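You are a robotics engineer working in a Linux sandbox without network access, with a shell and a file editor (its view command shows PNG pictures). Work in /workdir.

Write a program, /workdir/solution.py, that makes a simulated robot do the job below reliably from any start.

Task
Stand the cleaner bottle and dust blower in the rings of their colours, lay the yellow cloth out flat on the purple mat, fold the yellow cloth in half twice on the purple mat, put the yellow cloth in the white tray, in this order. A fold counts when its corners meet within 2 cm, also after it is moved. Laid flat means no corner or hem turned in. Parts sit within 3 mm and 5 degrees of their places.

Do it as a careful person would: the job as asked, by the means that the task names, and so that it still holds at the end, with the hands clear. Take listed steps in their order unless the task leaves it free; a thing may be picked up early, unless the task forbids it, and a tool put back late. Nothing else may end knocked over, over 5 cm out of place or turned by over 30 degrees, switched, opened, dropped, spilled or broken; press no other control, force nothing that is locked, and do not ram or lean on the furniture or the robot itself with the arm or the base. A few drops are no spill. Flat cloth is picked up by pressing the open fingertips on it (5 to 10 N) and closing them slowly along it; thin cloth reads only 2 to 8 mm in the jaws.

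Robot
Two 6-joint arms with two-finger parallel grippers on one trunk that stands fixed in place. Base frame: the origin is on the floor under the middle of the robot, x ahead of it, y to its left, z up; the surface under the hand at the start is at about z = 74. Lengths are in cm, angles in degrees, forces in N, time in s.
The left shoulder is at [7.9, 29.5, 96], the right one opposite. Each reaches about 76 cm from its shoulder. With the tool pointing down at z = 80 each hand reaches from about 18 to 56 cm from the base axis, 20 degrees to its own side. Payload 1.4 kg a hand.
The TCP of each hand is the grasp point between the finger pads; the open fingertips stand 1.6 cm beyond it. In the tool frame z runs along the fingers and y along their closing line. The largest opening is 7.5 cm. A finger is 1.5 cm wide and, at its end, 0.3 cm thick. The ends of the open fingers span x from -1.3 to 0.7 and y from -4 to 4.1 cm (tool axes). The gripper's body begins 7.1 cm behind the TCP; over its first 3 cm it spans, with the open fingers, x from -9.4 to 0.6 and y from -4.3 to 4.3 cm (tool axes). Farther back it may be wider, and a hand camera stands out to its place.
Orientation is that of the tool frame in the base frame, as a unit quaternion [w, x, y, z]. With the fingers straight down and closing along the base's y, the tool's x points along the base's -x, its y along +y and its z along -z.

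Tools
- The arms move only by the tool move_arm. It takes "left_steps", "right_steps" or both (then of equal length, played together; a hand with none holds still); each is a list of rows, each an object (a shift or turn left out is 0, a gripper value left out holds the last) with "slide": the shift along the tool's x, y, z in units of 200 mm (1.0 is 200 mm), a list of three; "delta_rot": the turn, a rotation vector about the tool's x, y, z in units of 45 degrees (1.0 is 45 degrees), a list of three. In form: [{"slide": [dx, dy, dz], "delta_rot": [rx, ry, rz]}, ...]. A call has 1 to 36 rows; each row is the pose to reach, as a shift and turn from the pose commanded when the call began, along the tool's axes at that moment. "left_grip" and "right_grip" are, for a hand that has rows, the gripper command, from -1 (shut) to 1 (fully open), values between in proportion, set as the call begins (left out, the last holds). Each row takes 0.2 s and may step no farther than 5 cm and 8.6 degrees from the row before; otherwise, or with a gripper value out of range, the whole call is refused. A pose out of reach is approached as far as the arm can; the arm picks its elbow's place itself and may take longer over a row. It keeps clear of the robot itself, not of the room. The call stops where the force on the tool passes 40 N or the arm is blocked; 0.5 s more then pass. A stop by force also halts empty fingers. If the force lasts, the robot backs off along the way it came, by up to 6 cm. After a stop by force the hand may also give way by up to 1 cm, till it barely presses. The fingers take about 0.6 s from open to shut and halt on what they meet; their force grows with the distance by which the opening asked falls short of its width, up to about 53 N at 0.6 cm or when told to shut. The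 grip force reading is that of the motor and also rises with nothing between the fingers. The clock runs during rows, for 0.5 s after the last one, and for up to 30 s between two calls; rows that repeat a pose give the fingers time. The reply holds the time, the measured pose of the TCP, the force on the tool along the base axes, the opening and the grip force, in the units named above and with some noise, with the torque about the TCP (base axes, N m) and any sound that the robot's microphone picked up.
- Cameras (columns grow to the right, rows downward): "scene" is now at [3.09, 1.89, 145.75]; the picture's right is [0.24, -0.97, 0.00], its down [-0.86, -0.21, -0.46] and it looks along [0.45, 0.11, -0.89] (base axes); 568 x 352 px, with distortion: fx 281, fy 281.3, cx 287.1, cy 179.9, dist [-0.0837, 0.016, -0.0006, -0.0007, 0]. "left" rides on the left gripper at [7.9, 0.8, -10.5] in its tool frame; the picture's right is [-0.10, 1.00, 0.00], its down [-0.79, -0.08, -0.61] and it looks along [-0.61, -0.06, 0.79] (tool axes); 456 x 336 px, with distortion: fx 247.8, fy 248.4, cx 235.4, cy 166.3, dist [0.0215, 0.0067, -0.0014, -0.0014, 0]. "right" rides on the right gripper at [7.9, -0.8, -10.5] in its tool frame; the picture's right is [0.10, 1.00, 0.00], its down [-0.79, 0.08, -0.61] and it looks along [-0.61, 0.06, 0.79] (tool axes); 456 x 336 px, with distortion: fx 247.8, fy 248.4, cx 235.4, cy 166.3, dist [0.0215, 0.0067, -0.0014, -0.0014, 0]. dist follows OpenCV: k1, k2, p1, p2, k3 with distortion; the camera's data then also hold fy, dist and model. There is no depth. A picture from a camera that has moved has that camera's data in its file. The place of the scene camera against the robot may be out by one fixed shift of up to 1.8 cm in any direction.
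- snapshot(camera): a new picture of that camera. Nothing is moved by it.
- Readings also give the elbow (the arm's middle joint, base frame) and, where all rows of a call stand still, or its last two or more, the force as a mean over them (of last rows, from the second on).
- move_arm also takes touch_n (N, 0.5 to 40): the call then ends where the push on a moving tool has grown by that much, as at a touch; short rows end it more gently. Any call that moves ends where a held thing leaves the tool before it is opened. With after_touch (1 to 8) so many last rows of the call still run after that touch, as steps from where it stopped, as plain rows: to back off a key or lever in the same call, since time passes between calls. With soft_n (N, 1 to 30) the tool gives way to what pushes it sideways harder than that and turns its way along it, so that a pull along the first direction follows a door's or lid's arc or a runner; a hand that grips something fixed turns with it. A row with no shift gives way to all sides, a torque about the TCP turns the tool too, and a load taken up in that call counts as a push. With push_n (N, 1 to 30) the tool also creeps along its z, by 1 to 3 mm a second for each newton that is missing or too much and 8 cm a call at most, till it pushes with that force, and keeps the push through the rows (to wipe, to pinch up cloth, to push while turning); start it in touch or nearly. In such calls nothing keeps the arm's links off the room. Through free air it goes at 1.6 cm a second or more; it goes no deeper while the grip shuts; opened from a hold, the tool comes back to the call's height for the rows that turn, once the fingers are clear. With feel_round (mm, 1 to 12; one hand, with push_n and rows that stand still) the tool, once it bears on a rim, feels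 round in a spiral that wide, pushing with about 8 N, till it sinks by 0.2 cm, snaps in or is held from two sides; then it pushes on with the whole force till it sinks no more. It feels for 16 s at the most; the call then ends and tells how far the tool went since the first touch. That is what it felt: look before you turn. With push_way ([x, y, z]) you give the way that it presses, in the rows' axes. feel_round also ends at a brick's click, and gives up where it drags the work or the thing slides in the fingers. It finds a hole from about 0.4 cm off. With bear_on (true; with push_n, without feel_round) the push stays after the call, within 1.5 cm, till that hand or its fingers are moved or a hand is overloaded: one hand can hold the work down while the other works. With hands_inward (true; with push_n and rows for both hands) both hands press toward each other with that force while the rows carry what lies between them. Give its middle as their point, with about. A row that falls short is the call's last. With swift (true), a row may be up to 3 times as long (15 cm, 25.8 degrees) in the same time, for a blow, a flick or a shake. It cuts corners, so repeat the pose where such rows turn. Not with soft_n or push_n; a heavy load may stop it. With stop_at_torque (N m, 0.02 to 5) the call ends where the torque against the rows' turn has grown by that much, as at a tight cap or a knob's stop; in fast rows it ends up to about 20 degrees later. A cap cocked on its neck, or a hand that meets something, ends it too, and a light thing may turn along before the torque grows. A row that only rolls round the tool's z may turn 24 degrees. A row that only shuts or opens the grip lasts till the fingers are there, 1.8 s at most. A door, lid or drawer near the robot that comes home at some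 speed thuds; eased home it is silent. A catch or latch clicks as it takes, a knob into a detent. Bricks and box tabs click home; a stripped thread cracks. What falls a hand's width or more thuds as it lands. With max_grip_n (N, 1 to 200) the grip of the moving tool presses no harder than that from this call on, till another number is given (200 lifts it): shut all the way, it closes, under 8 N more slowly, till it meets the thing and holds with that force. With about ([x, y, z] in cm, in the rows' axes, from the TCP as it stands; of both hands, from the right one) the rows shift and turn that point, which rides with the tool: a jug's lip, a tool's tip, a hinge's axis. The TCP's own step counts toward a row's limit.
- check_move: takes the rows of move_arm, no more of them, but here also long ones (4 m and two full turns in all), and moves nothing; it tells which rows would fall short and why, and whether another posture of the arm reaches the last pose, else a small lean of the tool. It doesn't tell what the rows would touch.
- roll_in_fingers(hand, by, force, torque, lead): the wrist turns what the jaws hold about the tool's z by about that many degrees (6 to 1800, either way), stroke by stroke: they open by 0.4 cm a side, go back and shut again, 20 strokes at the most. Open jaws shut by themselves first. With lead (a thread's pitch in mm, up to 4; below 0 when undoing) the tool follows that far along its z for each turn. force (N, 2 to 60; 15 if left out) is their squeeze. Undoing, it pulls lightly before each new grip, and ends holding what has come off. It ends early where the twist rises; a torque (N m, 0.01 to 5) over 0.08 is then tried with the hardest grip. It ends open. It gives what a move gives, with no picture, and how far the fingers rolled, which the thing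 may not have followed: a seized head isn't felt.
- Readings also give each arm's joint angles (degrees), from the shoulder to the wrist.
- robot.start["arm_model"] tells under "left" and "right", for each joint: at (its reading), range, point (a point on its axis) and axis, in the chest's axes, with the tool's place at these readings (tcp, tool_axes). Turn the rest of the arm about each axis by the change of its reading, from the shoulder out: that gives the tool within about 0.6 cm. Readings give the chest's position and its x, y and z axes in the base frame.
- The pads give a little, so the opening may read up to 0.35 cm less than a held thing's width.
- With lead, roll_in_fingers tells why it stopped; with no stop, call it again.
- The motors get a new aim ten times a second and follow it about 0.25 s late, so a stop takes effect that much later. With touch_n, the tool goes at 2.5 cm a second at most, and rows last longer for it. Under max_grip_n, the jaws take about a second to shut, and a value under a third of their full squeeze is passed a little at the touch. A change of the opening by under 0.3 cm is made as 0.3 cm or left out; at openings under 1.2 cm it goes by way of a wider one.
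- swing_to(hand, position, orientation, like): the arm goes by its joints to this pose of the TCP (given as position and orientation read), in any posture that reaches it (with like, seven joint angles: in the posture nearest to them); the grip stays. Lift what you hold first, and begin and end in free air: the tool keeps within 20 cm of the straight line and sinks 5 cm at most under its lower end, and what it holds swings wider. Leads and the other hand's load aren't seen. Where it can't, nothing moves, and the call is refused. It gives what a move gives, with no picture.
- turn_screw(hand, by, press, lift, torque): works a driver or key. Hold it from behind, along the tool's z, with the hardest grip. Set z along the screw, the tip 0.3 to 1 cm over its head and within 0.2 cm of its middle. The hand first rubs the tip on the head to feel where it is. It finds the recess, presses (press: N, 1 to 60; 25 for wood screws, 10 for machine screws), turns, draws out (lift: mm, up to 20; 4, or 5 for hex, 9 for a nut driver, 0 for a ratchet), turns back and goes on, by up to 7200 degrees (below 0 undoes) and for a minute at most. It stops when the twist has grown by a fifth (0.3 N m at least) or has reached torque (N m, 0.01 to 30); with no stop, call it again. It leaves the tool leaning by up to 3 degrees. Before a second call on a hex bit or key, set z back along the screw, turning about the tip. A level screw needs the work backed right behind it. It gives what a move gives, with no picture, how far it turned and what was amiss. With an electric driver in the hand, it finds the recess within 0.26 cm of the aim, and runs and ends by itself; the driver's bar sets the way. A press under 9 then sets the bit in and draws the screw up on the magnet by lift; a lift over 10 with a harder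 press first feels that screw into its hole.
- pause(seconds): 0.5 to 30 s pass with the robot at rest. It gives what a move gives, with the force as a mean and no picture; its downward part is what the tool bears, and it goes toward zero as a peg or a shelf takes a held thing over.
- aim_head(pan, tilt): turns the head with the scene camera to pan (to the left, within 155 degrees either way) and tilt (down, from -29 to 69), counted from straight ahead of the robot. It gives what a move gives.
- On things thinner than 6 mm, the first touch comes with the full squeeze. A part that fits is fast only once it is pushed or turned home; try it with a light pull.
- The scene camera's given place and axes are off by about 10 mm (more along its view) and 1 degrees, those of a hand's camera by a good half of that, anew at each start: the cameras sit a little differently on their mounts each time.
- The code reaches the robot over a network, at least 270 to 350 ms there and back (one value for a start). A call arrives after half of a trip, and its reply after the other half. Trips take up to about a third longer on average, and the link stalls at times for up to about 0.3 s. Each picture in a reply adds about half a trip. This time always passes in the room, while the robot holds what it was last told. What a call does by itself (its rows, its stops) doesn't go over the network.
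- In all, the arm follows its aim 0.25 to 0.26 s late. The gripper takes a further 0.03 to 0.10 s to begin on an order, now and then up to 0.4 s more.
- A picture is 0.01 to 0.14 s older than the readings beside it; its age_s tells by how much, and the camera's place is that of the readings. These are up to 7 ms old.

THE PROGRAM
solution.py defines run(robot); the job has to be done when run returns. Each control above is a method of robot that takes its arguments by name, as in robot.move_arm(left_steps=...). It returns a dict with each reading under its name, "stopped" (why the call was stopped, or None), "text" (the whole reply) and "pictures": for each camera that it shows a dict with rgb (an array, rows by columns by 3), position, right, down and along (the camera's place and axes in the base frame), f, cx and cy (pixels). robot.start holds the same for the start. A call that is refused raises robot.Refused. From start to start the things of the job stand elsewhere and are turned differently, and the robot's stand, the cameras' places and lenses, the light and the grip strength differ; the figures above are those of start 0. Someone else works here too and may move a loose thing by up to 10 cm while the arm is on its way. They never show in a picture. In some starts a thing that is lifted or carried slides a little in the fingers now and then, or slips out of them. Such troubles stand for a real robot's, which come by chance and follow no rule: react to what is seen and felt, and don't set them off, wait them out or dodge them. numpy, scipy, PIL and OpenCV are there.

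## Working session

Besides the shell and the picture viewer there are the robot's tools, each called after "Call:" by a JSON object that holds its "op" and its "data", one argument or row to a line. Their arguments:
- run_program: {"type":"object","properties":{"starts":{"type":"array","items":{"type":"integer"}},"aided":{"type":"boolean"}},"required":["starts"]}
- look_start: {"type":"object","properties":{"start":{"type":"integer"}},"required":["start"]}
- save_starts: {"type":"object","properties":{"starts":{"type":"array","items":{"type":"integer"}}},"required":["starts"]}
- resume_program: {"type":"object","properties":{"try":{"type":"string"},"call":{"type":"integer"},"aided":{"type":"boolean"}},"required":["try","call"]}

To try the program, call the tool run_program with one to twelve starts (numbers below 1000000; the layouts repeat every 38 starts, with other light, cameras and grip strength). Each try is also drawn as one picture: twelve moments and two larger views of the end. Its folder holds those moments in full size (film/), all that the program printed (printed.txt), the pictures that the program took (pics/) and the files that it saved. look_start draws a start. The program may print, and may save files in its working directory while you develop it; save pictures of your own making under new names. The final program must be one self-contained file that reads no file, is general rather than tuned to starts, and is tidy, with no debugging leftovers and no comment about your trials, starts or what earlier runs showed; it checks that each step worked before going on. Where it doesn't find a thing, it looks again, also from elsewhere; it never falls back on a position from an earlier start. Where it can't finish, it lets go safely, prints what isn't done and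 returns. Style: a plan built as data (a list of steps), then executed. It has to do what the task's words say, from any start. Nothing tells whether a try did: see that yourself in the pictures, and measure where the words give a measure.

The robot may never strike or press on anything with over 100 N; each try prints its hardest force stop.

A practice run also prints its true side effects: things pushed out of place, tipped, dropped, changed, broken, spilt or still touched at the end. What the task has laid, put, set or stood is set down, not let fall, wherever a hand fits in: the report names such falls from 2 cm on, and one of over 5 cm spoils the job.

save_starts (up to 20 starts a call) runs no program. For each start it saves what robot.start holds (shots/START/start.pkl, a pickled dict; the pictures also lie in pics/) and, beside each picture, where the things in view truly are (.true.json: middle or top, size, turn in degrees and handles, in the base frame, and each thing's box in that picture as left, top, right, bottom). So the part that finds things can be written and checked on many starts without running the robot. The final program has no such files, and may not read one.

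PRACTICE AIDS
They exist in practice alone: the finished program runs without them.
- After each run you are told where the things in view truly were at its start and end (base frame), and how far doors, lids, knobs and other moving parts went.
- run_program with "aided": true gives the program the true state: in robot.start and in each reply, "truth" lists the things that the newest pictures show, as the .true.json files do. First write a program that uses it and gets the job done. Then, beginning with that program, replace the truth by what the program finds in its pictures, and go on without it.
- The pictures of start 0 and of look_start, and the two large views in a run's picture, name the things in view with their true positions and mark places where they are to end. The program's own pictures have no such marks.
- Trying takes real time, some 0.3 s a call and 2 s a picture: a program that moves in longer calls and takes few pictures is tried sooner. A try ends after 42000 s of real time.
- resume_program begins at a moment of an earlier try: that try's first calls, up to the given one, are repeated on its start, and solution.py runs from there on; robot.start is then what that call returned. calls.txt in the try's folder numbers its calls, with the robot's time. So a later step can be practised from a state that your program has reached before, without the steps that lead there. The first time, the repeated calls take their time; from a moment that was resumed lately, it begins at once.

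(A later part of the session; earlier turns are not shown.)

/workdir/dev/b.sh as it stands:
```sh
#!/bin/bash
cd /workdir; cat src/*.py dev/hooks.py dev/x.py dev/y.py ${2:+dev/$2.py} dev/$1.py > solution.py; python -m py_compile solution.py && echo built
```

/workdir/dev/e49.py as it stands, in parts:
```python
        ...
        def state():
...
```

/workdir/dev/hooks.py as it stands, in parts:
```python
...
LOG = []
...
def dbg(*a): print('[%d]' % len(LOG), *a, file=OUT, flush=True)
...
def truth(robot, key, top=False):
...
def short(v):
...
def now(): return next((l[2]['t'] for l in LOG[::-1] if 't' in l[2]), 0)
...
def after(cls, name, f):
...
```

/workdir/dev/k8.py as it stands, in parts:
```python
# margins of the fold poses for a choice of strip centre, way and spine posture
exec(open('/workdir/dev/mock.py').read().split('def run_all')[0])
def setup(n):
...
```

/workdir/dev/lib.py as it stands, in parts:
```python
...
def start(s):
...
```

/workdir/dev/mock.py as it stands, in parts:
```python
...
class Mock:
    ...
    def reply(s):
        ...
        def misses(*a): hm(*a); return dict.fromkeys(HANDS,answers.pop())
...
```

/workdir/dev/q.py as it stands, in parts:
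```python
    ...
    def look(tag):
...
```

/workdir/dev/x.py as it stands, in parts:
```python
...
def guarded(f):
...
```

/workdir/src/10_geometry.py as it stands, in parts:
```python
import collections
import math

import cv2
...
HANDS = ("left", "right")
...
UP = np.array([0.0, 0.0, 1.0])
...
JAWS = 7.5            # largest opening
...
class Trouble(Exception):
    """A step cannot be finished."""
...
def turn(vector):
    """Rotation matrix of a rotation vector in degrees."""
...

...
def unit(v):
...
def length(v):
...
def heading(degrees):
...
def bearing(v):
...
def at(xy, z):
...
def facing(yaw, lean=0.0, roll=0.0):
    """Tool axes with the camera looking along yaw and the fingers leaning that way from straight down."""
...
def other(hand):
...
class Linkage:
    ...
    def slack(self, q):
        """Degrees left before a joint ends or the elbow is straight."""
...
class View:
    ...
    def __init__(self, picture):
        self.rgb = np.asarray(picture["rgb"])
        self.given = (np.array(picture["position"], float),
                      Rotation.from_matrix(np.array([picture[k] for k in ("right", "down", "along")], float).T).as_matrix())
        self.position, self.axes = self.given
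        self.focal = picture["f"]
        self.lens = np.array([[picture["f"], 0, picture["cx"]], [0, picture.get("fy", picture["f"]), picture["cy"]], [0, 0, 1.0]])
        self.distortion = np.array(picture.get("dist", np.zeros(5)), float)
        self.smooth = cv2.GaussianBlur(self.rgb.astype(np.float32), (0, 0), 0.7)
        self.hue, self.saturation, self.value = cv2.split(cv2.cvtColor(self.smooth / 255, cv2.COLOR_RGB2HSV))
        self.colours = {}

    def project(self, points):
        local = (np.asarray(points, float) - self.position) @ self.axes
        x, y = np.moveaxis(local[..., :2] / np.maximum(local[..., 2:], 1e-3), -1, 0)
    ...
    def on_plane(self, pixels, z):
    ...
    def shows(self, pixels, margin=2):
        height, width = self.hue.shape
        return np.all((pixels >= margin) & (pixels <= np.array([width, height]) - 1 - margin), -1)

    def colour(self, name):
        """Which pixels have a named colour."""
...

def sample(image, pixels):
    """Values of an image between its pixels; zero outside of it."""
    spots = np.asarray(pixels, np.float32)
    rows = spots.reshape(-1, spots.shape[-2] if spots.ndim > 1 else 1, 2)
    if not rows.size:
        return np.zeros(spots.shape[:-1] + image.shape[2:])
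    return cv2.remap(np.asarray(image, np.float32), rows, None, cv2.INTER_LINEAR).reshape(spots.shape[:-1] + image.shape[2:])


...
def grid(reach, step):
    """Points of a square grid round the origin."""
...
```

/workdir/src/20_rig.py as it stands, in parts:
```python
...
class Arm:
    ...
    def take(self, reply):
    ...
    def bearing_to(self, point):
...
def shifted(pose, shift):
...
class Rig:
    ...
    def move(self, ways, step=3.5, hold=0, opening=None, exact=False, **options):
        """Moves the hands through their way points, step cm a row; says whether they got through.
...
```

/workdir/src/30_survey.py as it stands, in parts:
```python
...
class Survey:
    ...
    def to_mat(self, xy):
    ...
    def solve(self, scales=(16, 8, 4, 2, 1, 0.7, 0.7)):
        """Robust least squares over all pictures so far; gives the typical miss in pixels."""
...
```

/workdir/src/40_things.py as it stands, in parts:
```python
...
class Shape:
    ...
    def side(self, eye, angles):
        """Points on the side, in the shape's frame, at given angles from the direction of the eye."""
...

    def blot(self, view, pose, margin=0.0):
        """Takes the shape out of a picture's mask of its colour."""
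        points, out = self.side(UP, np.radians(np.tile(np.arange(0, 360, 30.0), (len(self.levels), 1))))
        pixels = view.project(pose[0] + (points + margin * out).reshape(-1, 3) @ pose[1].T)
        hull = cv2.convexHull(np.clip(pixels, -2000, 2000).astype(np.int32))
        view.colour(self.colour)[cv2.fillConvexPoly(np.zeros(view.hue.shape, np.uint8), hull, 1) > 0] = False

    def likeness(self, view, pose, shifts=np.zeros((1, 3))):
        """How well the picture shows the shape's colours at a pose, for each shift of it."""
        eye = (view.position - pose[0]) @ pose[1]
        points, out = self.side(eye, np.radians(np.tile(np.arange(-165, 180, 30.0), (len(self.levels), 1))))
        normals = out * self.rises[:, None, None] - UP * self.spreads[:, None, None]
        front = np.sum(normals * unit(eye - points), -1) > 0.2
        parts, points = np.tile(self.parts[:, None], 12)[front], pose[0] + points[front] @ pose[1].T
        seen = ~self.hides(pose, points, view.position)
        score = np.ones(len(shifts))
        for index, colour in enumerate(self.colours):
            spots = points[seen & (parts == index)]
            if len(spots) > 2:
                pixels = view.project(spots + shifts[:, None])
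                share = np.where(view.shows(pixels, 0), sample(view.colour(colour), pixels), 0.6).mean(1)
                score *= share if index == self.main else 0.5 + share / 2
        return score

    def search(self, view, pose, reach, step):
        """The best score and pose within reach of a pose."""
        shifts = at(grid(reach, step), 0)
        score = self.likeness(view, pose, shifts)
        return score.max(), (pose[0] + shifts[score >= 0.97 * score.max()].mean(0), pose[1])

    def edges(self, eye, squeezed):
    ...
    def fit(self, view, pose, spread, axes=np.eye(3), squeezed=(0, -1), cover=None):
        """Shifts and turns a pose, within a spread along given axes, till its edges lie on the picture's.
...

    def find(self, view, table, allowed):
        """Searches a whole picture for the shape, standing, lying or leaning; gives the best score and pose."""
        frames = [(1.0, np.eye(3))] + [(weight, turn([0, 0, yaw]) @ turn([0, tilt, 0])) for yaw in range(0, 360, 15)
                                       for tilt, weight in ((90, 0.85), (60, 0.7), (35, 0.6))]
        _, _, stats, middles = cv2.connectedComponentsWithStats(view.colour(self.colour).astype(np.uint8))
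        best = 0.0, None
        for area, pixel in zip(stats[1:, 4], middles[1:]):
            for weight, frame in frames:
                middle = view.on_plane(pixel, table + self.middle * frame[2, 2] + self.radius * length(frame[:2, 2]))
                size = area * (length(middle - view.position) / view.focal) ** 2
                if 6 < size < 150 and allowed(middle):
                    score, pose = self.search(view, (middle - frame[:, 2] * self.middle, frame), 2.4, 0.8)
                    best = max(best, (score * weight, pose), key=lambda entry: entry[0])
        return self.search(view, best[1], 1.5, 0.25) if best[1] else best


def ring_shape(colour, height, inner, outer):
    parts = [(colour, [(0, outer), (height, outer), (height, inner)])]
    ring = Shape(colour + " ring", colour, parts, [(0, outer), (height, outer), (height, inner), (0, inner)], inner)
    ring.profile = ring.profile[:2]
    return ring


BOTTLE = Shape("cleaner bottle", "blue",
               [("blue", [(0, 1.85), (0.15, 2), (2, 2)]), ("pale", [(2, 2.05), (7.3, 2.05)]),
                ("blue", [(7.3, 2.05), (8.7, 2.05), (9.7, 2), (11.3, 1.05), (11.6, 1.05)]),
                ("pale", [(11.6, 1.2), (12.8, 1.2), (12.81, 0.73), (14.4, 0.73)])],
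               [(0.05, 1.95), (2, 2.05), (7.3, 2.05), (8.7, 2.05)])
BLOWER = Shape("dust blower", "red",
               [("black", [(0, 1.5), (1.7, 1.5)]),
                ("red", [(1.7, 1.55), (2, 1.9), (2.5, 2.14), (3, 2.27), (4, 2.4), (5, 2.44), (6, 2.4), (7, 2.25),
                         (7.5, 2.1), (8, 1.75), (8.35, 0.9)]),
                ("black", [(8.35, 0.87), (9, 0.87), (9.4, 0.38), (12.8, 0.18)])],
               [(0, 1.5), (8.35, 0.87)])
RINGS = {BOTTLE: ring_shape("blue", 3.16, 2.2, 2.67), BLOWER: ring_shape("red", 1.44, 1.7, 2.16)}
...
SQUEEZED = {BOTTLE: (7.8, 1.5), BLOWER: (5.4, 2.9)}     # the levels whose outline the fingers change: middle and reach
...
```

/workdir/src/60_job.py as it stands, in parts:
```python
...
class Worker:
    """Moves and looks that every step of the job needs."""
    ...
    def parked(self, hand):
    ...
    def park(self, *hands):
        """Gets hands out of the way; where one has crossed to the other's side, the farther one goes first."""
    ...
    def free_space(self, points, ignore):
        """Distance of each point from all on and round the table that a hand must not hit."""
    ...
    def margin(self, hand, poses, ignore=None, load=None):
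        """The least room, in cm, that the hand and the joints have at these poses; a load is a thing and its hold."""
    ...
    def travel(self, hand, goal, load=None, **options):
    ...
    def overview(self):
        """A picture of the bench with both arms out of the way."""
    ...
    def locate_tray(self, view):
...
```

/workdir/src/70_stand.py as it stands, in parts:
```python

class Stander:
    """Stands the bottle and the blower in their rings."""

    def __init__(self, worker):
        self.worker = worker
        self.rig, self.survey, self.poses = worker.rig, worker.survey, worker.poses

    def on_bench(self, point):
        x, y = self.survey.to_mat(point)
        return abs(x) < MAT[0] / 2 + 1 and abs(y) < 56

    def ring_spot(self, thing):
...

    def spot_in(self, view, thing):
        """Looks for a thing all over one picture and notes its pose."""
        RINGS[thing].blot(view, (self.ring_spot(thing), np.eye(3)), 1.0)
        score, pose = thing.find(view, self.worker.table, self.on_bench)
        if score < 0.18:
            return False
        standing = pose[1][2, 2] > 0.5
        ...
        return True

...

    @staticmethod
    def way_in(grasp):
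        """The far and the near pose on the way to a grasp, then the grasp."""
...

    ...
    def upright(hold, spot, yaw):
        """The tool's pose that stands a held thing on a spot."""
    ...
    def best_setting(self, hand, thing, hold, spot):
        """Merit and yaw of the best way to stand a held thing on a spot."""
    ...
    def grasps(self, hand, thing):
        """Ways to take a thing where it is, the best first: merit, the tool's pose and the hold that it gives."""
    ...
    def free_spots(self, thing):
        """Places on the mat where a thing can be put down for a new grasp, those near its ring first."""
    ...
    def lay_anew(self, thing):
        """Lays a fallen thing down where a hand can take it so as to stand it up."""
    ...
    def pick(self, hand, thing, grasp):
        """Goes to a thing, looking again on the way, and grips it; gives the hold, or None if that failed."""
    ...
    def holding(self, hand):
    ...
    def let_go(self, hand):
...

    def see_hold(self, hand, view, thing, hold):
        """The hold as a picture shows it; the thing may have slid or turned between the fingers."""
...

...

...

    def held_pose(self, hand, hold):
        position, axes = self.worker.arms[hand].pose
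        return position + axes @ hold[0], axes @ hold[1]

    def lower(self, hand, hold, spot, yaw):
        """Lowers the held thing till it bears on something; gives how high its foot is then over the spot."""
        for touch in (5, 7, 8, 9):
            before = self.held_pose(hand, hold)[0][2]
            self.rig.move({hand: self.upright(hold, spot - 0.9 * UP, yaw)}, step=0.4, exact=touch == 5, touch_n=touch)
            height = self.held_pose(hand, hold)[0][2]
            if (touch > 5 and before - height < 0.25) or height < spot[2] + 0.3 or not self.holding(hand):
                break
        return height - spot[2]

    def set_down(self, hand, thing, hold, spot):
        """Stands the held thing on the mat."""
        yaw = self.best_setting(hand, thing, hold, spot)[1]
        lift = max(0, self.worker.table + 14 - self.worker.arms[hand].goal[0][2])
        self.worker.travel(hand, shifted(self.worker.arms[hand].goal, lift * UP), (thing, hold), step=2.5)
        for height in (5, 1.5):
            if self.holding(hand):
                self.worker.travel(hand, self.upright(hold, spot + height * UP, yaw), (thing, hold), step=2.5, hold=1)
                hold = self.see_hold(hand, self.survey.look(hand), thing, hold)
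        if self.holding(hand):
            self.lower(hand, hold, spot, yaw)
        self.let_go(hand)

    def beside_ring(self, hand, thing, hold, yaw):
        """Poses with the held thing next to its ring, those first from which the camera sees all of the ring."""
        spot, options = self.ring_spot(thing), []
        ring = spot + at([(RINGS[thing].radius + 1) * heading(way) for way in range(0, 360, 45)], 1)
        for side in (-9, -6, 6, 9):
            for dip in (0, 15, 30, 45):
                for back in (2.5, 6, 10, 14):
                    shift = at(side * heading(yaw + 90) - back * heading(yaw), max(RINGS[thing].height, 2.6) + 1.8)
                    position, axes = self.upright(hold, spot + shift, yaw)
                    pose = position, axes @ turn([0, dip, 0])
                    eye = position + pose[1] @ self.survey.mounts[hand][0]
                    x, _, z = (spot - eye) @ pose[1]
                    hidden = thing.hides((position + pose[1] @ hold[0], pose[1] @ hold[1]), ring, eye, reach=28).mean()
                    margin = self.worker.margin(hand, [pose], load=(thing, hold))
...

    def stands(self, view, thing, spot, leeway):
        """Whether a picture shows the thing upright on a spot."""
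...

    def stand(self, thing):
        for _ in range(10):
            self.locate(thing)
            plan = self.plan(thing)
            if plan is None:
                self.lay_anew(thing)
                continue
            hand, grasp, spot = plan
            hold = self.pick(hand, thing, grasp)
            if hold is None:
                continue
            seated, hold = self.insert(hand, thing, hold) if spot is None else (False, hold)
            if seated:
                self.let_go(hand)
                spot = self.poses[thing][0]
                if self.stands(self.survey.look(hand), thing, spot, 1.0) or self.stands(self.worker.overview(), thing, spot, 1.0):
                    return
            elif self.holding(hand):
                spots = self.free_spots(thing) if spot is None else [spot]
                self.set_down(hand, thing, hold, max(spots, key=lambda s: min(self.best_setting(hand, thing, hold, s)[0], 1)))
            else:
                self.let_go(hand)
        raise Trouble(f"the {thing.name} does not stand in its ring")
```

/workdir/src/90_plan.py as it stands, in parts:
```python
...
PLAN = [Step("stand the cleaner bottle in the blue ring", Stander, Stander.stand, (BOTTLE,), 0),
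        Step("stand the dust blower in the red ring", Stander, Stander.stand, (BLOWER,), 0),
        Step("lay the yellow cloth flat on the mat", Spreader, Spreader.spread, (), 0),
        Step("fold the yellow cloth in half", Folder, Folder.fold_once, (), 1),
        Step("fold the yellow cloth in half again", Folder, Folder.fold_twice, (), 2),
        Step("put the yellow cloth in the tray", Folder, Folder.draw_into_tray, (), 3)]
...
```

View /workdir/view/a.png

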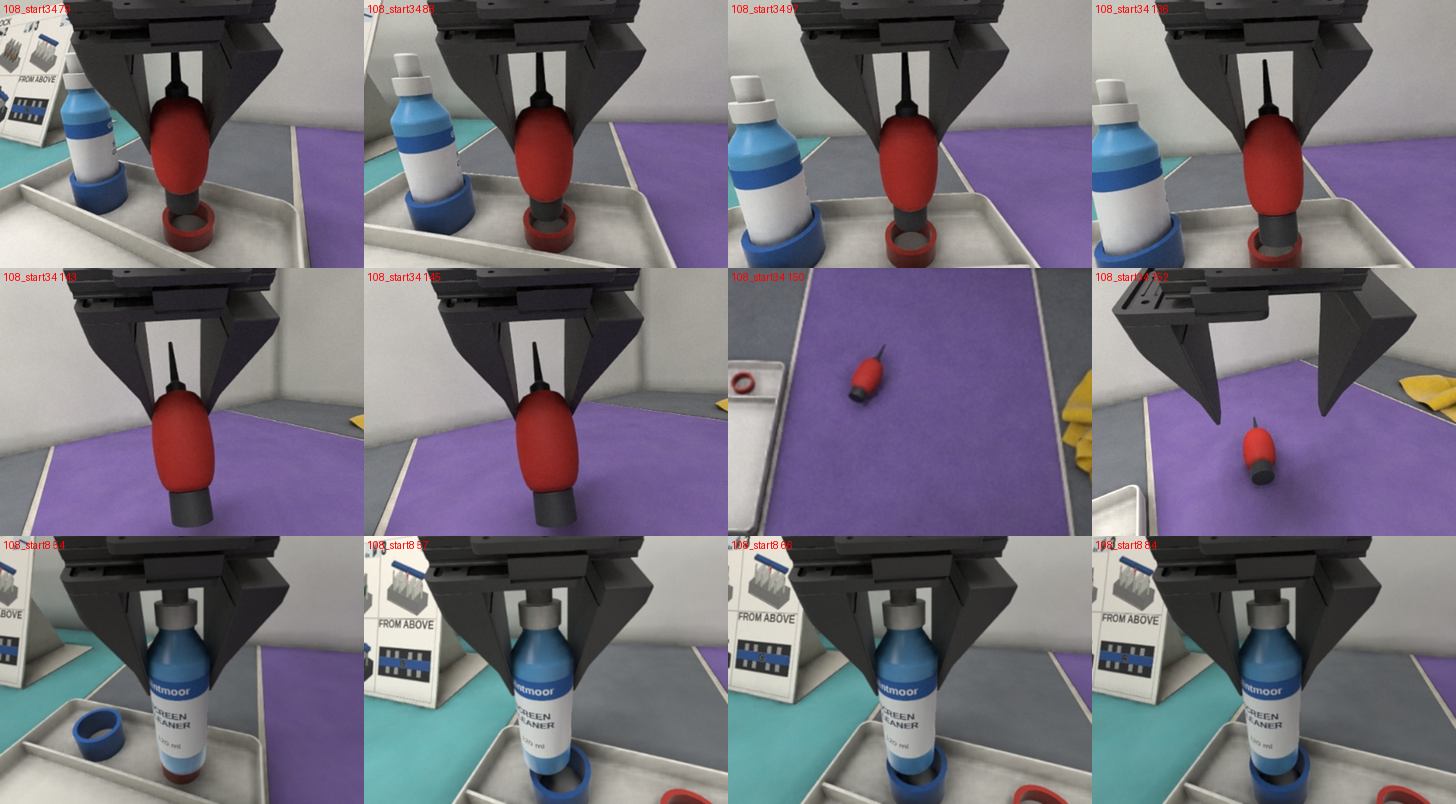

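```bash
cd /workdir && python - <<'EOF'
import re
p='src/70_stand.py'; s=open(p).read()
a=s.index('    def see_hold(self'); b=s.index('    def stands(self')
new='''    def held_pose(self, hand, hold):
        position, axes = self.worker.arms[hand].pose
        return position + axes @ hold[0], axes @ hold[1]

    def sight(self, hand, thing, hold, spot=None):
        """The hold, and the place of the ring near a spot, as the cameras of both hands show them; None if they disagree."""
        position, axes = self.worker.arms[hand].pose
        views = self.survey.look(hand), self.survey.look(other(hand))
        views[1].mask_out(position + (FINGER_SIDE + [0, np.sign((views[1].position - position) @ axes[:, 1]) * 2.5, 0]) @ axes.T)
        aside = thing.follow(views[1], self.held_pose(hand, hold), position, axes[:, 1], 48, grid(3.5, 0.35) @ axes.T[[0, 2]])
        ahead = thing.follow(views[0], aside[1], position, axes[:, 0], 18, grid(1.5, 0.25) @ views[0].axes.T[:2])
        poses = ahead[1], aside[1]
        axis = unit(np.cross(*[np.cross(base - view.position, frame[:, 2]) for view, (base, frame) in zip(views, poses)]))
        axis *= np.sign(axis @ aside[1][1][:, 2])
        foot, miss = crossing(views, [pose[0] for pose in poses])
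        hold = (foot - position) @ axes, axes.T @ turn(np.degrees(np.cross(aside[1][1][:, 2], axis))) @ aside[1][1]
        shares = [ahead[0], aside[0]]
        if spot is not None:
            ring, tops = RINGS[thing], []
            for view, pose in zip(views, poses):
                thing.blot(view, pose)
                guess = ring.search(view, (spot, np.eye(3)), 3, 0.25, cover=(thing, pose))[1]
                share, (base, _) = ring.fit(view, guess, [1, 1, 0.4, 0.3, 0.3, 0.3], cover=(thing, pose))
                shares.append(share)
                tops.append(base + ring.height * UP)
            top, ring_miss = crossing(views, tops)
            spot, miss = top - ring.height * UP, 4 * (miss - ring_miss)
        self.last = shares, miss
        return (hold, spot) if min(shares) > 0.2 and abs(miss) < 2 else None

    def set_down(self, hand, thing, hold, spot, in_ring):
        """Stands the held thing on a spot of the mat, or in its ring near that spot; gives whether it did, and the hold."""
        worker, arm = self.worker, self.worker.arms[hand]
        rim, yaw = RINGS[thing].height * in_ring, self.best_setting(hand, thing, hold, spot)[1]
        worker.travel(hand, self.upright(hold, spot + (rim + 3) * UP, yaw), (thing, hold), step=2.5, hold=1)
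        self.watch(other(hand), spot + rim * UP, yaw, thing)
        lowered = False
        for attempt in range(14):
            if not self.holding(hand):
                break
            seen = self.sight(hand, thing, hold, spot if in_ring else None)
            if seen is None:
                self.rig.move({hand: self.upright(hold, spot + (rim + 2 + attempt % 3) * UP, yaw)}, step=1, hold=1)
                continue
            hold, spot = seen[0], seen[1] if in_ring else spot
            foot, frame = self.held_pose(hand, hold)
            height, off = foot[2] - spot[2], length(foot[:2] - spot[:2]) * in_ring
            tilt = math.degrees(math.acos(min(frame[2, 2], 1)))
            inside = in_ring and height < rim - 0.5 and off < 0.6
            if (inside and height < 0.4) or (lowered and not in_ring and tilt < 4):
                self.poses[thing] = spot, np.eye(3)
                return True, hold
            if self.worker.margin(hand, [self.upright(hold, spot, yaw)], thing) < -0.7:
                break
            lowered = inside or (off < 0.22 + 0.01 * attempt and tilt < 3 + 0.3 * attempt and height < rim + 2 and not lowered)
            if lowered:
                self.rig.move({hand: self.upright(hold, spot - 0.7 * UP, yaw)}, step=0.4, exact=True, touch_n=9 if inside else 5)
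            else:
                if height < rim + 0.5:
                    self.rig.move({hand: shifted(arm.goal, (rim + 1.3 - height) * UP)}, step=1)
                self.rig.move({hand: self.upright(hold, spot + (rim + 0.9) * UP, yaw)}, step=0.7, hold=1, exact=True)
        self.rig.move({hand: shifted(arm.goal, 4 * UP)}, step=1)
        return False, hold

'''
s=s[:a]+new+s[b:]
a=s.index('    def stand(self')
s=s[:a]+'''    def stand(self, thing):
        for attempt in range(10):
            self.locate(thing, attempt > 0)
            plan = self.plan(thing)
            if plan is None:
                self.lay_anew(thing)
                continue
            hand, grasp, spot = plan
            hold = self.pick(hand, thing, grasp)
            if hold is None:
                continue
            seated, hold = self.set_down(hand, thing, hold, self.ring_spot(thing), True) if spot is None else (False, hold)
            if not seated and self.holding(hand):
                self.worker.park(other(hand))
                spots = self.free_spots(thing) if spot is None else [spot]
                spot = max(spots, key=lambda spot: min(self.best_setting(hand, thing, hold, spot)[0], 1))
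                if not self.set_down(hand, thing, hold, spot, False)[0]:
                    self.rig.move({hand: shifted(self.worker.arms[hand].goal, -10 * UP)}, step=0.5, touch_n=6)
            self.let_go(hand)
            if seated and all(self.stands(self.survey.look(each), thing) for each in HANDS):
                return
        raise Trouble(f"the {thing.name} does not stand in its ring")
'''
a=s.index('    def stands(self'); b=s.index('    def stand(self')
s=s[:a]+'''    def stands(self, view, thing):
        """Whether a picture shows the thing upright in its ring."""
        ring = RINGS[thing]
        score, pose = thing.search(view, (self.ring_spot(thing), np.eye(3)), 3, 0.3)
        pose = thing.fit(view, pose, [1, 1, 0.3, 0.5, 0.5, 0.5], cover=(ring, pose))[1]
        share, seat = ring.fit(view, pose, [1, 1, 0.3, 0.3, 0.3, 0.3], cover=(thing, pose))
        self.last = score, share, length(np.cross(seat[0] - pose[0], unit(seat[0] - view.position)))
        return score > 0.18 and share > 0.3 and length(np.cross(seat[0] - pose[0], unit(seat[0] - view.position))) < 0.6

'''+s[b:]
a=s.index('    def spot_in(self'); b=s.index('    @staticmethod\n    def way_in')
s=s[:a]+'''    def spot_in(self, views, thing):
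        """Looks for a thing all over some pictures and notes its pose."""
        for view in views:
            RINGS[thing].blot(view, (self.ring_spot(thing), np.eye(3)), 1.0 if len(views) == 1 else 0.2)
        score, pose = thing.find(views, self.worker.table, self.on_bench)
        if score < 0.18:
            return False
        standing = pose[1][2, 2] > 0.9
        self.poses[thing] = thing.fit(views[0], pose, [1, 1, 0.2, 0.5, 0.5, 0.5] if standing else [1, 1, 0.6, 6, 6, 10])[1]
        return True

    def watch(self, hand, target, across, thing):
        """Brings a hand's camera to where it sees a point well, and as nearly across a bearing as may be."""
        worker, arm = self.worker, self.worker.arms[hand]
        options = []
        for reach, swing, height in itertools.product(range(20, 61, 8), range(-60, 61, 15), (13, 20)):
            position = at(arm.linkage.base + reach * heading(arm.bearing_to(target) + swing), worker.table + height)
            way = target - position
            pose = position, facing(bearing(way), math.degrees(math.atan2(length(way[:2]) + 12, 5 - way[2])) - 26)
            line = np.linspace(position + pose[1] @ self.survey.mounts[hand][0], target + 2 * UP, 20)
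            merit = 4 * abs(math.sin(math.radians(bearing(way) - across))) - 0.05 * abs(length(way) - 20)
            options.append((merit + min(worker.margin(hand, [pose]), 2) + min(worker.free_space(line, thing).min(), 1.5), pose))
        worker.travel(hand, max(options, key=lambda option: option[0])[1], opening=JAWS, hold=1)

    def search_for(self, thing):
        """Looks round with the hands' cameras for a thing that the head's camera does not see."""
        worker = self.worker
        for hand, arm in worker.arms.items():
            for reach, twist in ((30, 0), (30, 50), (42, 85), (30, -50), (42, -85)):
                way = arm.bearing_to(self.survey.mat_middle)
                worker.travel(hand, (at(arm.linkage.base + reach * heading(way), worker.table + 22), facing(way + twist, 5)))
                view = self.survey.look(hand)
                if self.spot_in([view], thing):
                    return view
            worker.park(hand)
        raise Trouble(f"the {thing.name} is not in sight")

    def locate(self, thing, in_doubt):
        """Finds the tray and both things; the one wanted also from the side if it may have fallen."""
        worker = self.worker
        view = worker.overview()
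        if not worker.locate_tray(view) and not worker.tray:
            raise Trouble("the tray is not in sight")
        seen = {each: self.spot_in([view], each) for each in RINGS}
        if not seen[thing]:
            view = self.search_for(thing)
            worker.park()
        base, frame = self.poses[thing]
        if in_doubt or frame[2, 2] < 0.9:
            hand, middle = HANDS[self.survey.to_mat(base)[1] > 0], base + frame[:, 2] * thing.middle
            self.watch(hand, middle, bearing(middle - view.position), thing)
            self.spot_in([self.survey.look(hand), view], thing)
            worker.park()

'''+s[b:]
s=s.replace('''

class Stander:''','''

FINGER_SIDE = np.array([(-1.3, 0, 1.6), (0.9, 0, 1.6), (0.9, 0, -20), (-9.4, 0, -20), (-9.4, 0, -7)])   # a finger's outline


class Stander:''',1)
open(p,'w').write(s)

p='src/40_things.py'; s=open(p).read()
s=s.replace('''    def likeness(self, view, pose, shifts=np.zeros((1, 3))):
        """How well the picture shows the shape's colours at a pose, for each shift of it."""''','''    def likeness(self, view, pose, shifts=np.zeros((1, 3))):
        """How well the picture shows the shape's colours at a pose, for each shift of it."""''')
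s=s.replace('''    def search(self, view, pose, reach, step):
        """The best score and pose within reach of a pose."""
        shifts = at(grid(reach, step), 0)
        score = self.likeness(view, pose, shifts)
        return score.max(), (pose[0] + shifts[score >= 0.97 * score.max()].mean(0), pose[1])
''','''    def best_shift(self, view, pose, shifts):
        score = self.likeness(view, pose, shifts)
        return score.max(), shifted(pose, shifts[score >= 0.97 * score.max()].mean(0))

    def search(self, view, pose, reach, step):
        """The best score and pose within reach of a pose."""
        return self.best_shift(view, pose, at(grid(reach, step), 0))

    def follow(self, view, pose, pivot, hinge, swing, shifts):
        """Fits a pose that may have swung about a hinge and shifted; gives the share of edges found, and the pose."""
        guesses = []
        for angle in np.linspace(-swing, swing, 13):
            change = turn(hinge * angle)
            score, guess = self.best_shift(view, (pivot + change @ (pose[0] - pivot), change @ pose[1]), shifts)
            guesses.append((score * (1 - 0.003 * abs(angle)), guess))
        guess = max(guesses, key=lambda entry: entry[0])[1]
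        way = unit(pose[0] - view.position)
        across = unit(np.cross(way, guess[1][:, 2]))
        return self.fit(view, guess, [1, 1, 0.5, 2, 2, 8], np.c_[across, np.cross(way, across), way])
''')
a=s.index('    def find(self'); b=s.index('def ring_shape')
s=s[:a]+'''    def find(self, views, table, allowed):
        """Searches whole pictures for the shape, standing, lying or leaning; gives the best score and pose."""
        tilts = [(88, 0, 0.85), (60, 0, 0.7), (35, 0, 0.6)] + [(75, 2, 0.7), (55, 2, 0.65)] * (len(views) > 1)
        frames = [(1.0, 0, np.eye(3))] + [(weight, rise, turn([0, 0, yaw]) @ turn([0, tilt, 0]))
                                          for yaw in range(0, 360, 15) for tilt, rise, weight in tilts]
        view = views[0]
        _, _, stats, middles = cv2.connectedComponentsWithStats(view.colour(self.colour).astype(np.uint8))
        best = 0.0, None
        for area, pixel in zip(stats[1:, 4], middles[1:]):
            for weight, rise, frame in frames:
                middle = view.on_plane(pixel, table + rise + self.middle * frame[2, 2] + self.radius * length(frame[:2, 2]))
                size = area * (length(middle - view.position) / view.focal) ** 2
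                if 6 < size < 150 and allowed(middle):
                    score, pose = self.search(view, (middle - frame[:, 2] * self.middle, frame), 2.4, 0.8)
                    for second in views[1:]:
                        score = math.sqrt(score * self.search(second, pose, 1.2, 0.6)[0])
                    best = max(best, (score * weight, pose), key=lambda entry: entry[0])
        return self.search(view, best[1], 1.5, 0.25) if best[1] else best


'''+s[b:]
open(p,'w').write(s)

p='src/10_geometry.py'; s=open(p).read()
s=s.replace('import collections\n','import collections\nimport itertools\n')
s=s.replace('''        self.colours = {}

    def project''','''        self.colours = {}
        self.covered = np.zeros(self.hue.shape, np.uint8)

    def project''')
s=s.replace('''        return np.all((pixels >= margin) & (pixels <= np.array([width, height]) - 1 - margin), -1)
''','''        within = np.all((pixels >= margin) & (pixels <= np.array([width, height]) - 1 - margin), -1)
        return within & (sample(self.covered, pixels) < 0.5)

    def mask_out(self, points):
        """From now on, what lies behind the hull of these points counts as out of sight."""
        cv2.fillConvexPoly(self.covered, cv2.convexHull(np.clip(self.project(points), -2000, 2000).astype(np.int32)), 1)
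''')
s=s.replace('''def sample(image''','''def crossing(views, points):
    """Where the first camera's ray to its point passes the second's, and by how much it misses."""
    near, far = (unit(point - view.position) for view, point in zip(views, points))
    along, _, miss = np.linalg.solve(np.c_[near, -far, unit(np.cross(near, far))], views[1].position - views[0].position)
    return views[0].position + along * near, miss


def sample(image''')
open(p,'w').write(s)

p='src/70_stand.py'; s=open(p).read()
s=s.replace('''                thing.blot(view, pose)
                guess = ring.search(view, (spot, np.eye(3)), 3, 0.25, cover=(thing, pose))[1]
''','''                view.mask_out(thing.hull(pose))
                guess = ring.search(view, (spot, np.eye(3)), 3, 0.25)[1]
''').replace('''[1, 1, 0.4, 0.3, 0.3, 0.3], cover=(thing, pose))
                shares''','''[1, 1, 0.4, 0.3, 0.3, 0.3])
                shares''')
open(p,'w').write(s)
p='src/40_things.py'; s=open(p).read()
a=s.index('    def blot(self'); b=s.index('    def likeness')
s=s[:a]+'''    def hull(self, pose, margin=0.1):
        points, out = self.side(UP, np.radians(np.tile(np.arange(0, 360, 30.0), (len(self.levels), 1))))
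        return pose[0] + (points + margin * out).reshape(-1, 3) @ pose[1].T

    def blot(self, view, pose, margin):
        """Takes the shape out of a picture's mask of its colour."""
        hull = cv2.convexHull(np.clip(view.project(self.hull(pose, margin)), -2000, 2000).astype(np.int32))
        view.colour(self.colour)[cv2.fillConvexPoly(np.zeros(view.hue.shape, np.uint8), hull, 1) > 0] = False

'''+s[b:]
open(p,'w').write(s)
EOF
grep -n "SQUEEZED\|squeezed\|\.blot(\|\.find(" src/*.py; sed -n 1,60p dev/mock.py
```

```text
src/40_things.py:82:    def edges(self, eye, squeezed):
src/40_things.py:87:        keep = (np.abs(cosine) < 0.98) & (np.abs(self.levels - squeezed[0]) > squeezed[1])
src/40_things.py:92:    def fit(self, view, pose, spread, axes=np.eye(3), squeezed=(0, -1), cover=None):
src/40_things.py:109:            points, tangents = self.edges((view.position - base) @ frame, squeezed)
src/40_things.py:166:SQUEEZED = {BOTTLE: (7.8, 1.5), BLOWER: (5.4, 2.9)}     # the levels whose outline the fingers change: middle and reach
src/70_stand.py:23:            RINGS[thing].blot(view, (self.ring_spot(thing), np.eye(3)), 1.0 if len(views) == 1 else 0.2)
src/70_stand.py:24:        score, pose = thing.find(views, self.worker.table, self.on_bench)
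# kinematic stand-in for the robot with a painted cloth: finds crashes and tight spots in the cloth steps
exec(open('/workdir/dev/lib.py').read())
class Mock:
    class Refused(Exception): pass
    def __init__(s,n):
        s.start,s.T=start(n); s.pose={h:Arm(h,s.start).read for h in HANDS}; s.gap={h:7.5 for h in HANDS}; s.t=0; s.poly=None
        s.mount={}
        for h in HANDS:
            v=View(s.start['pictures'][h]); s.mount[h]=((v.position-s.pose[h][0])@s.pose[h][1], s.pose[h][1].T@v.axes)
    def reply(s):
        r={'stopped':None,'t':s.t}
        for h in HANDS:
            x,y,z,w=Rotation.from_matrix(s.pose[h][1]).as_quat(); r.update({h+'_position':s.pose[h][0],h+'_orientation':[w,x,y,z],h+'_finger_gap':s.gap[h],h+'_ft_force':[0,0,0]})
        return r
    def move_arm(s,**k):
        w=s.w; rows={}
        for h in HANDS:
            if h+'_steps' in k:
                p,a=w.arms[h].told; rows[h]=[(p+a@np.array(r.get('slide',[0,0,0]))*20,a@turn(np.array(r.get('delta_rot',[0,0,0]))*45)) for r in k[h+'_steps']]
                if h+'_grip' in k: s.gap[h]=max(.25,(k[h+'_grip']+1)*3.75)
        n=len(next(iter(rows.values()))); s.t+=n*.2+.9
        import sys; f=sys._getframe(1); names=[]
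        while f: names.append(f.f_code.co_name); f=f.f_back
        name='<'.join(x for x in names if x not in('call','move','sweep','carry','<module>','travel','run_all'))
        worst={}
        for i in range(n):
            for h in rows: s.pose[h]=rows[h][i]
            room=room_between(*[w.arms[h].balls(s.pose[h]) for h in HANDS]); worst['room']=min(worst.get('room',(99,)),(room-4,i))
            for h in rows:
                b=hand_balls(s.gap[h]); pts=s.pose[h][0]+b[:,:3]@s.pose[h][1].T
                worst[h+' free']=min(worst.get(h+' free',(99,)),((w.free_space(pts,None)-b[:,3]).min()-1,i))
                worst[h+' table']=min(worst.get(h+' table',(99,)),((pts[:,2]-74-b[:,3])[b[:,2]<-3].min(),i))
                worst[h+' slack']=min(worst.get(h+' slack',(99,)),(w.arms[h].slack(s.pose[h])/4-.5,i))
        bad={k:'%.1f@%d/%d'%(v[0],v[1],n) for k,v in worst.items() if v[0]<0}
        if bad: print('    ',name,bad)
        if 'push_n' in k:
            for h in rows: p,a=s.pose[h]; s.pose[h]=at(p,74-TIP*a[2,2]+abs(a[2,1])*(s.gap[h]/2+.3)),a
        return s.reply()
    def aim_head(s,**k): return s.reply()
    def snapshot(s,camera):
        pic=dict(s.start['pictures'][camera])
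        if camera in HANDS:
            p,a=s.pose[camera]; pos,ax=p+a@s.mount[camera][0],a@s.mount[camera][1]
        else: pos=np.array(pic['position']); ax=turn([0,0,bearing(s.w.survey.from_mat([0,3]))])@turn([0,60,0])@np.array([[0,0,1],[-1,0,0],[0,-1,0.]])
        pic.update(position=pos,right=ax[:,0],down=ax[:,1],along=ax[:,2]); v=View(pic)
        im=np.zeros(pic['rgb'].shape,np.uint8); im[:]=(100,60,170)
        P=s.poly() if callable(s.poly) else s.poly
        P=np.vstack([np.linspace(a,b,30) for a,b in zip(P,np.roll(P,-1,0))]); P=at(P,74.2); P=P[(P-pos)@ax[:,2]>3]
        cv2.fillPoly(im,[np.round(v.project(P)*8).astype(np.int32)],(200,160,20),cv2.LINE_AA,3); pic['rgb']=im
        return dict(s.reply(),pictures={camera:pic})
def run_all(n):
    r=Mock(n); w=r.w=Worker(r); T=r.T; yaw=-45 if n==14 else 0
    w.survey.state[33:36]=*T['mat_top']['top'][:2],yaw
    tr=T.get('tray') or T.get('tray_top'); w.tray=(np.array((tr.get('centre') or tr['top'])[:2]),yaw); w.locate_tray=lambda v:True
    for t in RINGS: w.poses[t]=w.in_tray(RING_SPOTS[t]),np.eye(3)
    print('start',n,'mat',w.survey.mat_middle,'tray',w.survey.to_mat(w.tray[0]))
    for h in HANDS: r.pose[h]=w.parked(h); w.arms[h].take(r.reply()); w.arms[h].told=w.arms[h].read
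    d=Spreader(w); f=Folder(w); r.poly=np.array([[30,-10],[40,-10],[40,0],[30,0.]]); d.survey_bench()
    box=lambda x0,x1,y0,y1: np.array([d.spot(*p) for p in ((x0,y0),(x1,y0),(x1,y1),(x0,y1))])
    def step(name,fn):
```

```bash
cd /workdir && python - <<'EOF'
p='src/40_things.py'; s=open(p).read()
s=s.replace("def follow(self, view, pose, pivot, hinge, swing, shifts):","def follow(self, view, pose, pivot, hinge, swing, shifts, squeezed=(0, -1)):")
s=s.replace("np.c_[across, np.cross(way, across), way])","np.c_[across, np.cross(way, across), way], squeezed)")
open(p,'w').write(s)
p='src/70_stand.py'; s=open(p).read()
s=s.replace("grid(1.5, 0.25) @ views[0].axes.T[:2])","grid(1.5, 0.25) @ views[0].axes.T[:2], SQUEEZED[thing])")
open(p,'w').write(s)
EOF
cat > dev/wm.py <<'EOF'
src=open('/workdir/dev/mock.py').read(); exec(src[:src.index('def run_all')])
import time
for n in map(int,sys.argv[1:]):
    r=Mock(n); w=r.w=Worker(r); T=r.T; yaw=-45 if n==14 else 0
    w.survey.state[33:36]=*T['mat_top']['top'][:2],yaw
    tr=T.get('tray') or T.get('tray_top'); w.tray=(np.array((tr.get('centre') or tr['top'])[:2]),yaw)
    for h in HANDS: w.survey.view(h,r.start['pictures'][h])
    S=Stander(w)
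    for t,k in ((BOTTLE,'bottle'),(BLOWER,'blower')): w.poses[t]=at(T[k]['centre'],74),np.eye(3)
    for t in RINGS:
        for h in HANDS: r.pose[h]=w.parked(h); w.arms[h].take(r.reply()); w.arms[h].told=w.arms[h].read
        hand='left'; opts=S.grasps(hand,t); hold=opts[0][2]; spot=S.ring_spot(t); m,yw=S.best_setting(hand,t,hold,spot)
        w.travel(hand,S.upright(hold,spot+6*UP,yw),(t,hold)); t0=time.time(); S.watch('right',spot+RINGS[t].height*UP,yw,t)
        p,a=w.arms['right'].goal; eye=p+a@w.survey.mounts['right'][0]; d=spot-eye; loc=d@a@w.survey.mounts['right'][1]
        print(n,t.name,'set %.1f yaw %.0f'%(m,yw),'tcp',p.round(),'dist %.0f az %.0f elev %.0f'%(length(d),bearing(d),np.degrees(np.arcsin(-d[2]/length(d)))),'pix',(loc[:2]/loc[2]*248+[235,166]).round(),'%.1fs'%(time.time()-t0))
        w.poses[t]=spot,np.eye(3)
EOF
python dev/wm.py 0 1 2 5 12 21 27 34 28 14 3
```

```text
0 cleaner bottle set 1.5 yaw 25 tcp [43.  7. 87.] dist 61 az 78 elev 13 pix [227. 120.] 0.1s
0 dust blower set 1.5 yaw 14 tcp [51. 10. 87.] dist 47 az 87 elev 18 pix [227. 124.] 0.1s
1 cleaner bottle set 1.5 yaw 16 tcp [49. 12. 87.] dist 45 az 92 elev 19 pix [228. 116.] 0.1s
1 dust blower set 1.5 yaw 3 tcp [45.  4. 87.] dist 43 az 86 elev 20 pix [228. 122.] 0.1s
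2 cleaner bottle set 1.5 yaw 28 tcp [50. -2. 87.] dist 68 az 93 elev 11 pix [226. 122.] 0.1s
2 dust blower set 1.4 yaw 16 tcp [43.  7. 94.] dist 53 az 83 elev 25 pix [228. 117.] 0.1s
5 cleaner bottle set 1.5 yaw 18 tcp [45.  4. 87.] dist 59 az 74 elev 13 pix [227. 121.] 0.1s
5 dust blower set 1.5 yaw 8 tcp [47.  1. 87.] dist 52 az 74 elev 16 pix [227. 126.] 0.1s
12 cleaner bottle set 1.5 yaw 20 tcp [49. 11. 87.] dist 51 az 85 elev 16 pix [227. 119.] 0.1s
12 dust blower set 1.5 yaw 8 tcp [46.  3. 87.] dist 49 az 79 elev 17 pix [227. 125.] 0.1s
21 cleaner bottle set 1.5 yaw 18 tcp [45.  4. 94.] dist 61 az 74 elev 21 pix [227. 114.] 0.2s
21 dust blower set 1.5 yaw 8 tcp [54.  6. 87.] dist 46 az 83 elev 19 pix [228. 123.] 0.1s
27 cleaner bottle set 1.5 yaw 8 tcp [52.  9. 87.] dist 44 az 89 elev 19 pix [229. 116.] 0.2s
27 dust blower set 1.5 yaw -4 tcp [48.  0. 87.] dist 43 az 81 elev 21 pix [228. 122.] 0.1s
34 cleaner bottle set 1.5 yaw 14 tcp [45.  5. 94.] dist 56 az 78 elev 24 pix [228. 112.] 0.1s
34 dust blower set 1.5 yaw 2 tcp [47.  2. 87.] dist 46 az 80 elev 19 pix [228. 124.] 0.1s
28 cleaner bottle set 1.5 yaw 4 tcp [48.  1. 94.] dist 52 az 75 elev 26 pix [228. 111.] 0.1s
28 dust blower set 1.5 yaw -7 tcp [50. -3. 87.] dist 43 az 76 elev 20 pix [228. 123.] 0.1s
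      {'left slack': '-15.5@21/22'}
14 cleaner bottle set -14.8 yaw -29 tcp [ 58. -27.  87.] dist 41 az 51 elev 21 pix [228. 114.] 0.1s
      {'left slack': '-6.5@21/22'}
14 dust blower set -6.5 yaw -36 tcp [ 58. -31.  87.] dist 35 az 62 elev 28 pix [229. 115.] 0.1s
3 cleaner bottle set 1.5 yaw 22 tcp [42.  8. 94.] dist 57 az 82 elev 23 pix [228. 113.] 0.1s
3 dust blower set 1.5 yaw 9 tcp [44.  5. 87.] dist 47 az 84 elev 18 pix [228. 124.] 0.1s
```

```bash
cd /workdir && python - <<'EOF'
p='src/70_stand.py'; s=open(p).read()
a=s.index('        options = []\n        for reach, swing, height'); b=s.index('        worker.travel(hand, max(options, key=lambda option: option[0])[1], opening=JAWS, hold=1)')
s=s[:a]+'''        options = []
        for reach, swing, height in itertools.product(range(20, 71, 4), range(-50, 51, 10), (14, 19, 24)):
            position = at(arm.linkage.base + reach * heading(arm.bearing_to(target) + swing), worker.table + height)
            way = target - position
            pose = position, facing(bearing(way), math.degrees(math.atan2(length(way[:2]) + 12, 5 - way[2])) - 26)
            if arm.slack(pose) > 4:
                line = np.linspace(position + pose[1] @ self.survey.mounts[hand][0], target, 25)
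                merit = 200 * abs(math.sin(math.radians(bearing(way) - across))) / max(length(line[0] - target), 30)
                options.append((merit + 2 * min(worker.margin(hand, [pose]), 1.5) + min(worker.free_space(line, thing).min(), 1), pose))
'''+s[b:]
s=s.replace("self.watch(other(hand), spot + rim * UP, yaw, thing)","self.watch(other(hand), spot + (rim / 2 + 0.5) * UP, yaw, thing)")
open(p,'w').write(s)
EOF
sed -i 's/spot+RINGS\[t\].height\*UP/spot+(RINGS[t].height\/2+.5)*UP/' dev/wm.py; python dev/wm.py 0 1 2 5 12 21 27 34 28 3
```

```text
0 cleaner bottle set 1.5 yaw 25 tcp [52.  9. 88.] dist 58 az 89 elev 15 pix [227. 123.] 0.4s
0 dust blower set 1.5 yaw 14 tcp [47. 14. 88.] dist 45 az 79 elev 21 pix [228. 122.] 0.3s
1 cleaner bottle set 1.5 yaw 16 tcp [42. 13. 93.] dist 48 az 80 elev 28 pix [228. 112.] 0.3s
1 dust blower set 1.5 yaw 3 tcp [45. 10. 88.] dist 38 az 83 elev 26 pix [229. 117.] 0.3s
2 cleaner bottle set 1.5 yaw 28 tcp [50. 11. 88.] dist 56 az 94 elev 15 pix [227. 123.] 0.4s
2 dust blower set 1.4 yaw 16 tcp [45. 16. 88.] dist 42 az 84 elev 23 pix [228. 121.] 0.3s
5 cleaner bottle set 1.5 yaw 18 tcp [48. 13. 93.] dist 53 az 74 elev 24 pix [228. 116.] 0.4s
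5 dust blower set 1.5 yaw 8 tcp [48.  8. 93.] dist 49 az 71 elev 27 pix [228. 117.] 0.3s
12 cleaner bottle set 1.5 yaw 20 tcp [46. 15. 88.] dist 48 az 78 elev 19 pix [227. 121.] 0.3s
12 dust blower set 1.5 yaw 8 tcp [48. 12. 88.] dist 41 az 81 elev 24 pix [228. 120.] 0.3s
21 cleaner bottle set 1.5 yaw 18 tcp [55.  5. 88.] dist 57 az 86 elev 15 pix [227. 122.] 0.4s
21 dust blower set 1.5 yaw 8 tcp [50. 10. 88.] dist 44 az 75 elev 22 pix [228. 121.] 0.3s
27 cleaner bottle set 1.5 yaw 8 tcp [46. 10. 93.] dist 47 az 76 elev 29 pix [229. 112.] 0.3s
27 dust blower set 1.5 yaw -4 tcp [49.  6. 88.] dist 38 az 79 elev 27 pix [230. 117.] 0.3s
34 cleaner bottle set 1.5 yaw 14 tcp [47. 14. 88.] dist 45 az 79 elev 21 pix [228. 119.] 0.3s
34 dust blower set 1.5 yaw 2 tcp [47.  8. 88.] dist 41 az 77 elev 24 pix [229. 120.] 0.3s
28 cleaner bottle set 1.5 yaw 4 tcp [51.  9. 88.] dist 41 az 77 elev 23 pix [228. 117.] 0.3s
28 dust blower set 1.5 yaw -7 tcp [48.  1. 93.] dist 44 az 69 elev 32 pix [228. 112.] 0.3s
3 cleaner bottle set 1.5 yaw 22 tcp [43. 17. 88.] dist 46 az 82 elev 20 pix [228. 120.] 0.4s
3 dust blower set 1.5 yaw 9 tcp [44. 12. 93.] dist 44 az 81 elev 31 pix [229. 113.] 0.3s
```

```bash
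cd /workdir && cat >> dev/x.py <<'EOF'
def true_thing(thing): return next((t for t in LOG[-1][2].get('truth', []) + LOG[-2][2].get('truth', []) if thing.name in t['name']), None)
def _sight(s, r, hand, thing, hold, spot=None):
    t = true_thing(thing); tm = truth(s.rig.robot, 'mat', True); txt = 'shares %s miss %.2f' % (np.round(s.last[0], 2), s.last[1])
    if r:
        foot, frame = s.held_pose(hand, r[0]); A = turn([0, 0, bearing(s.worker.arms[hand].pose[1][:, 1]) - 90])
        txt += ' hold %s tilt %s' % (r[0][0], np.degrees((frame[:, 2] @ A)[:2]).round())
        if spot is not None: txt += ' off %s' % ((foot - r[1]) @ A)
        if spot is not None and t and tm: txt += ' ERR %s' % ((foot + frame[:, 2] * thing.height / 2 - r[1] - (np.array(t['centre']) - tm['top'] - [-1.6, 43.3 if thing is BOTTLE else 33.3, .4])) @ A)
    dbg('   sight', txt, 'true tilt', t and t['tilt'])
after(Stander, 'sight', _sight)
after(Stander, 'stands', lambda s, r, v, t: dbg('   stands', v.name, r, np.round(s.last, 2)))
after(Stander, 'locate', lambda s, r, t, *a: dbg('-- locate', t.name, (s.poses[t][0] + s.poses[t][1][:, 2] * t.height / 2).round(1), s.poses[t][1][:, 2], 'true', {k: v for k, v in (truth(s.rig.robot, t.name) or {}).items() if k in ('centre', 'tilt')}, 't=%.0f' % now()))
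after(Stander, 'pick', lambda s, r, h, t, g: dbg('-- pick', h, short(r)))
after(Stander, 'set_down', lambda s, r, h, t, hold, spot, ring: dbg('-- set_down ring', ring, r[0]))
EOF
cat > dev/e80.py <<'EOF'
SETBACKS = 0; PLAN = PLAN[:2]
run = guarded(whole)
EOF
dev/b.sh e80
```

```text
built
```

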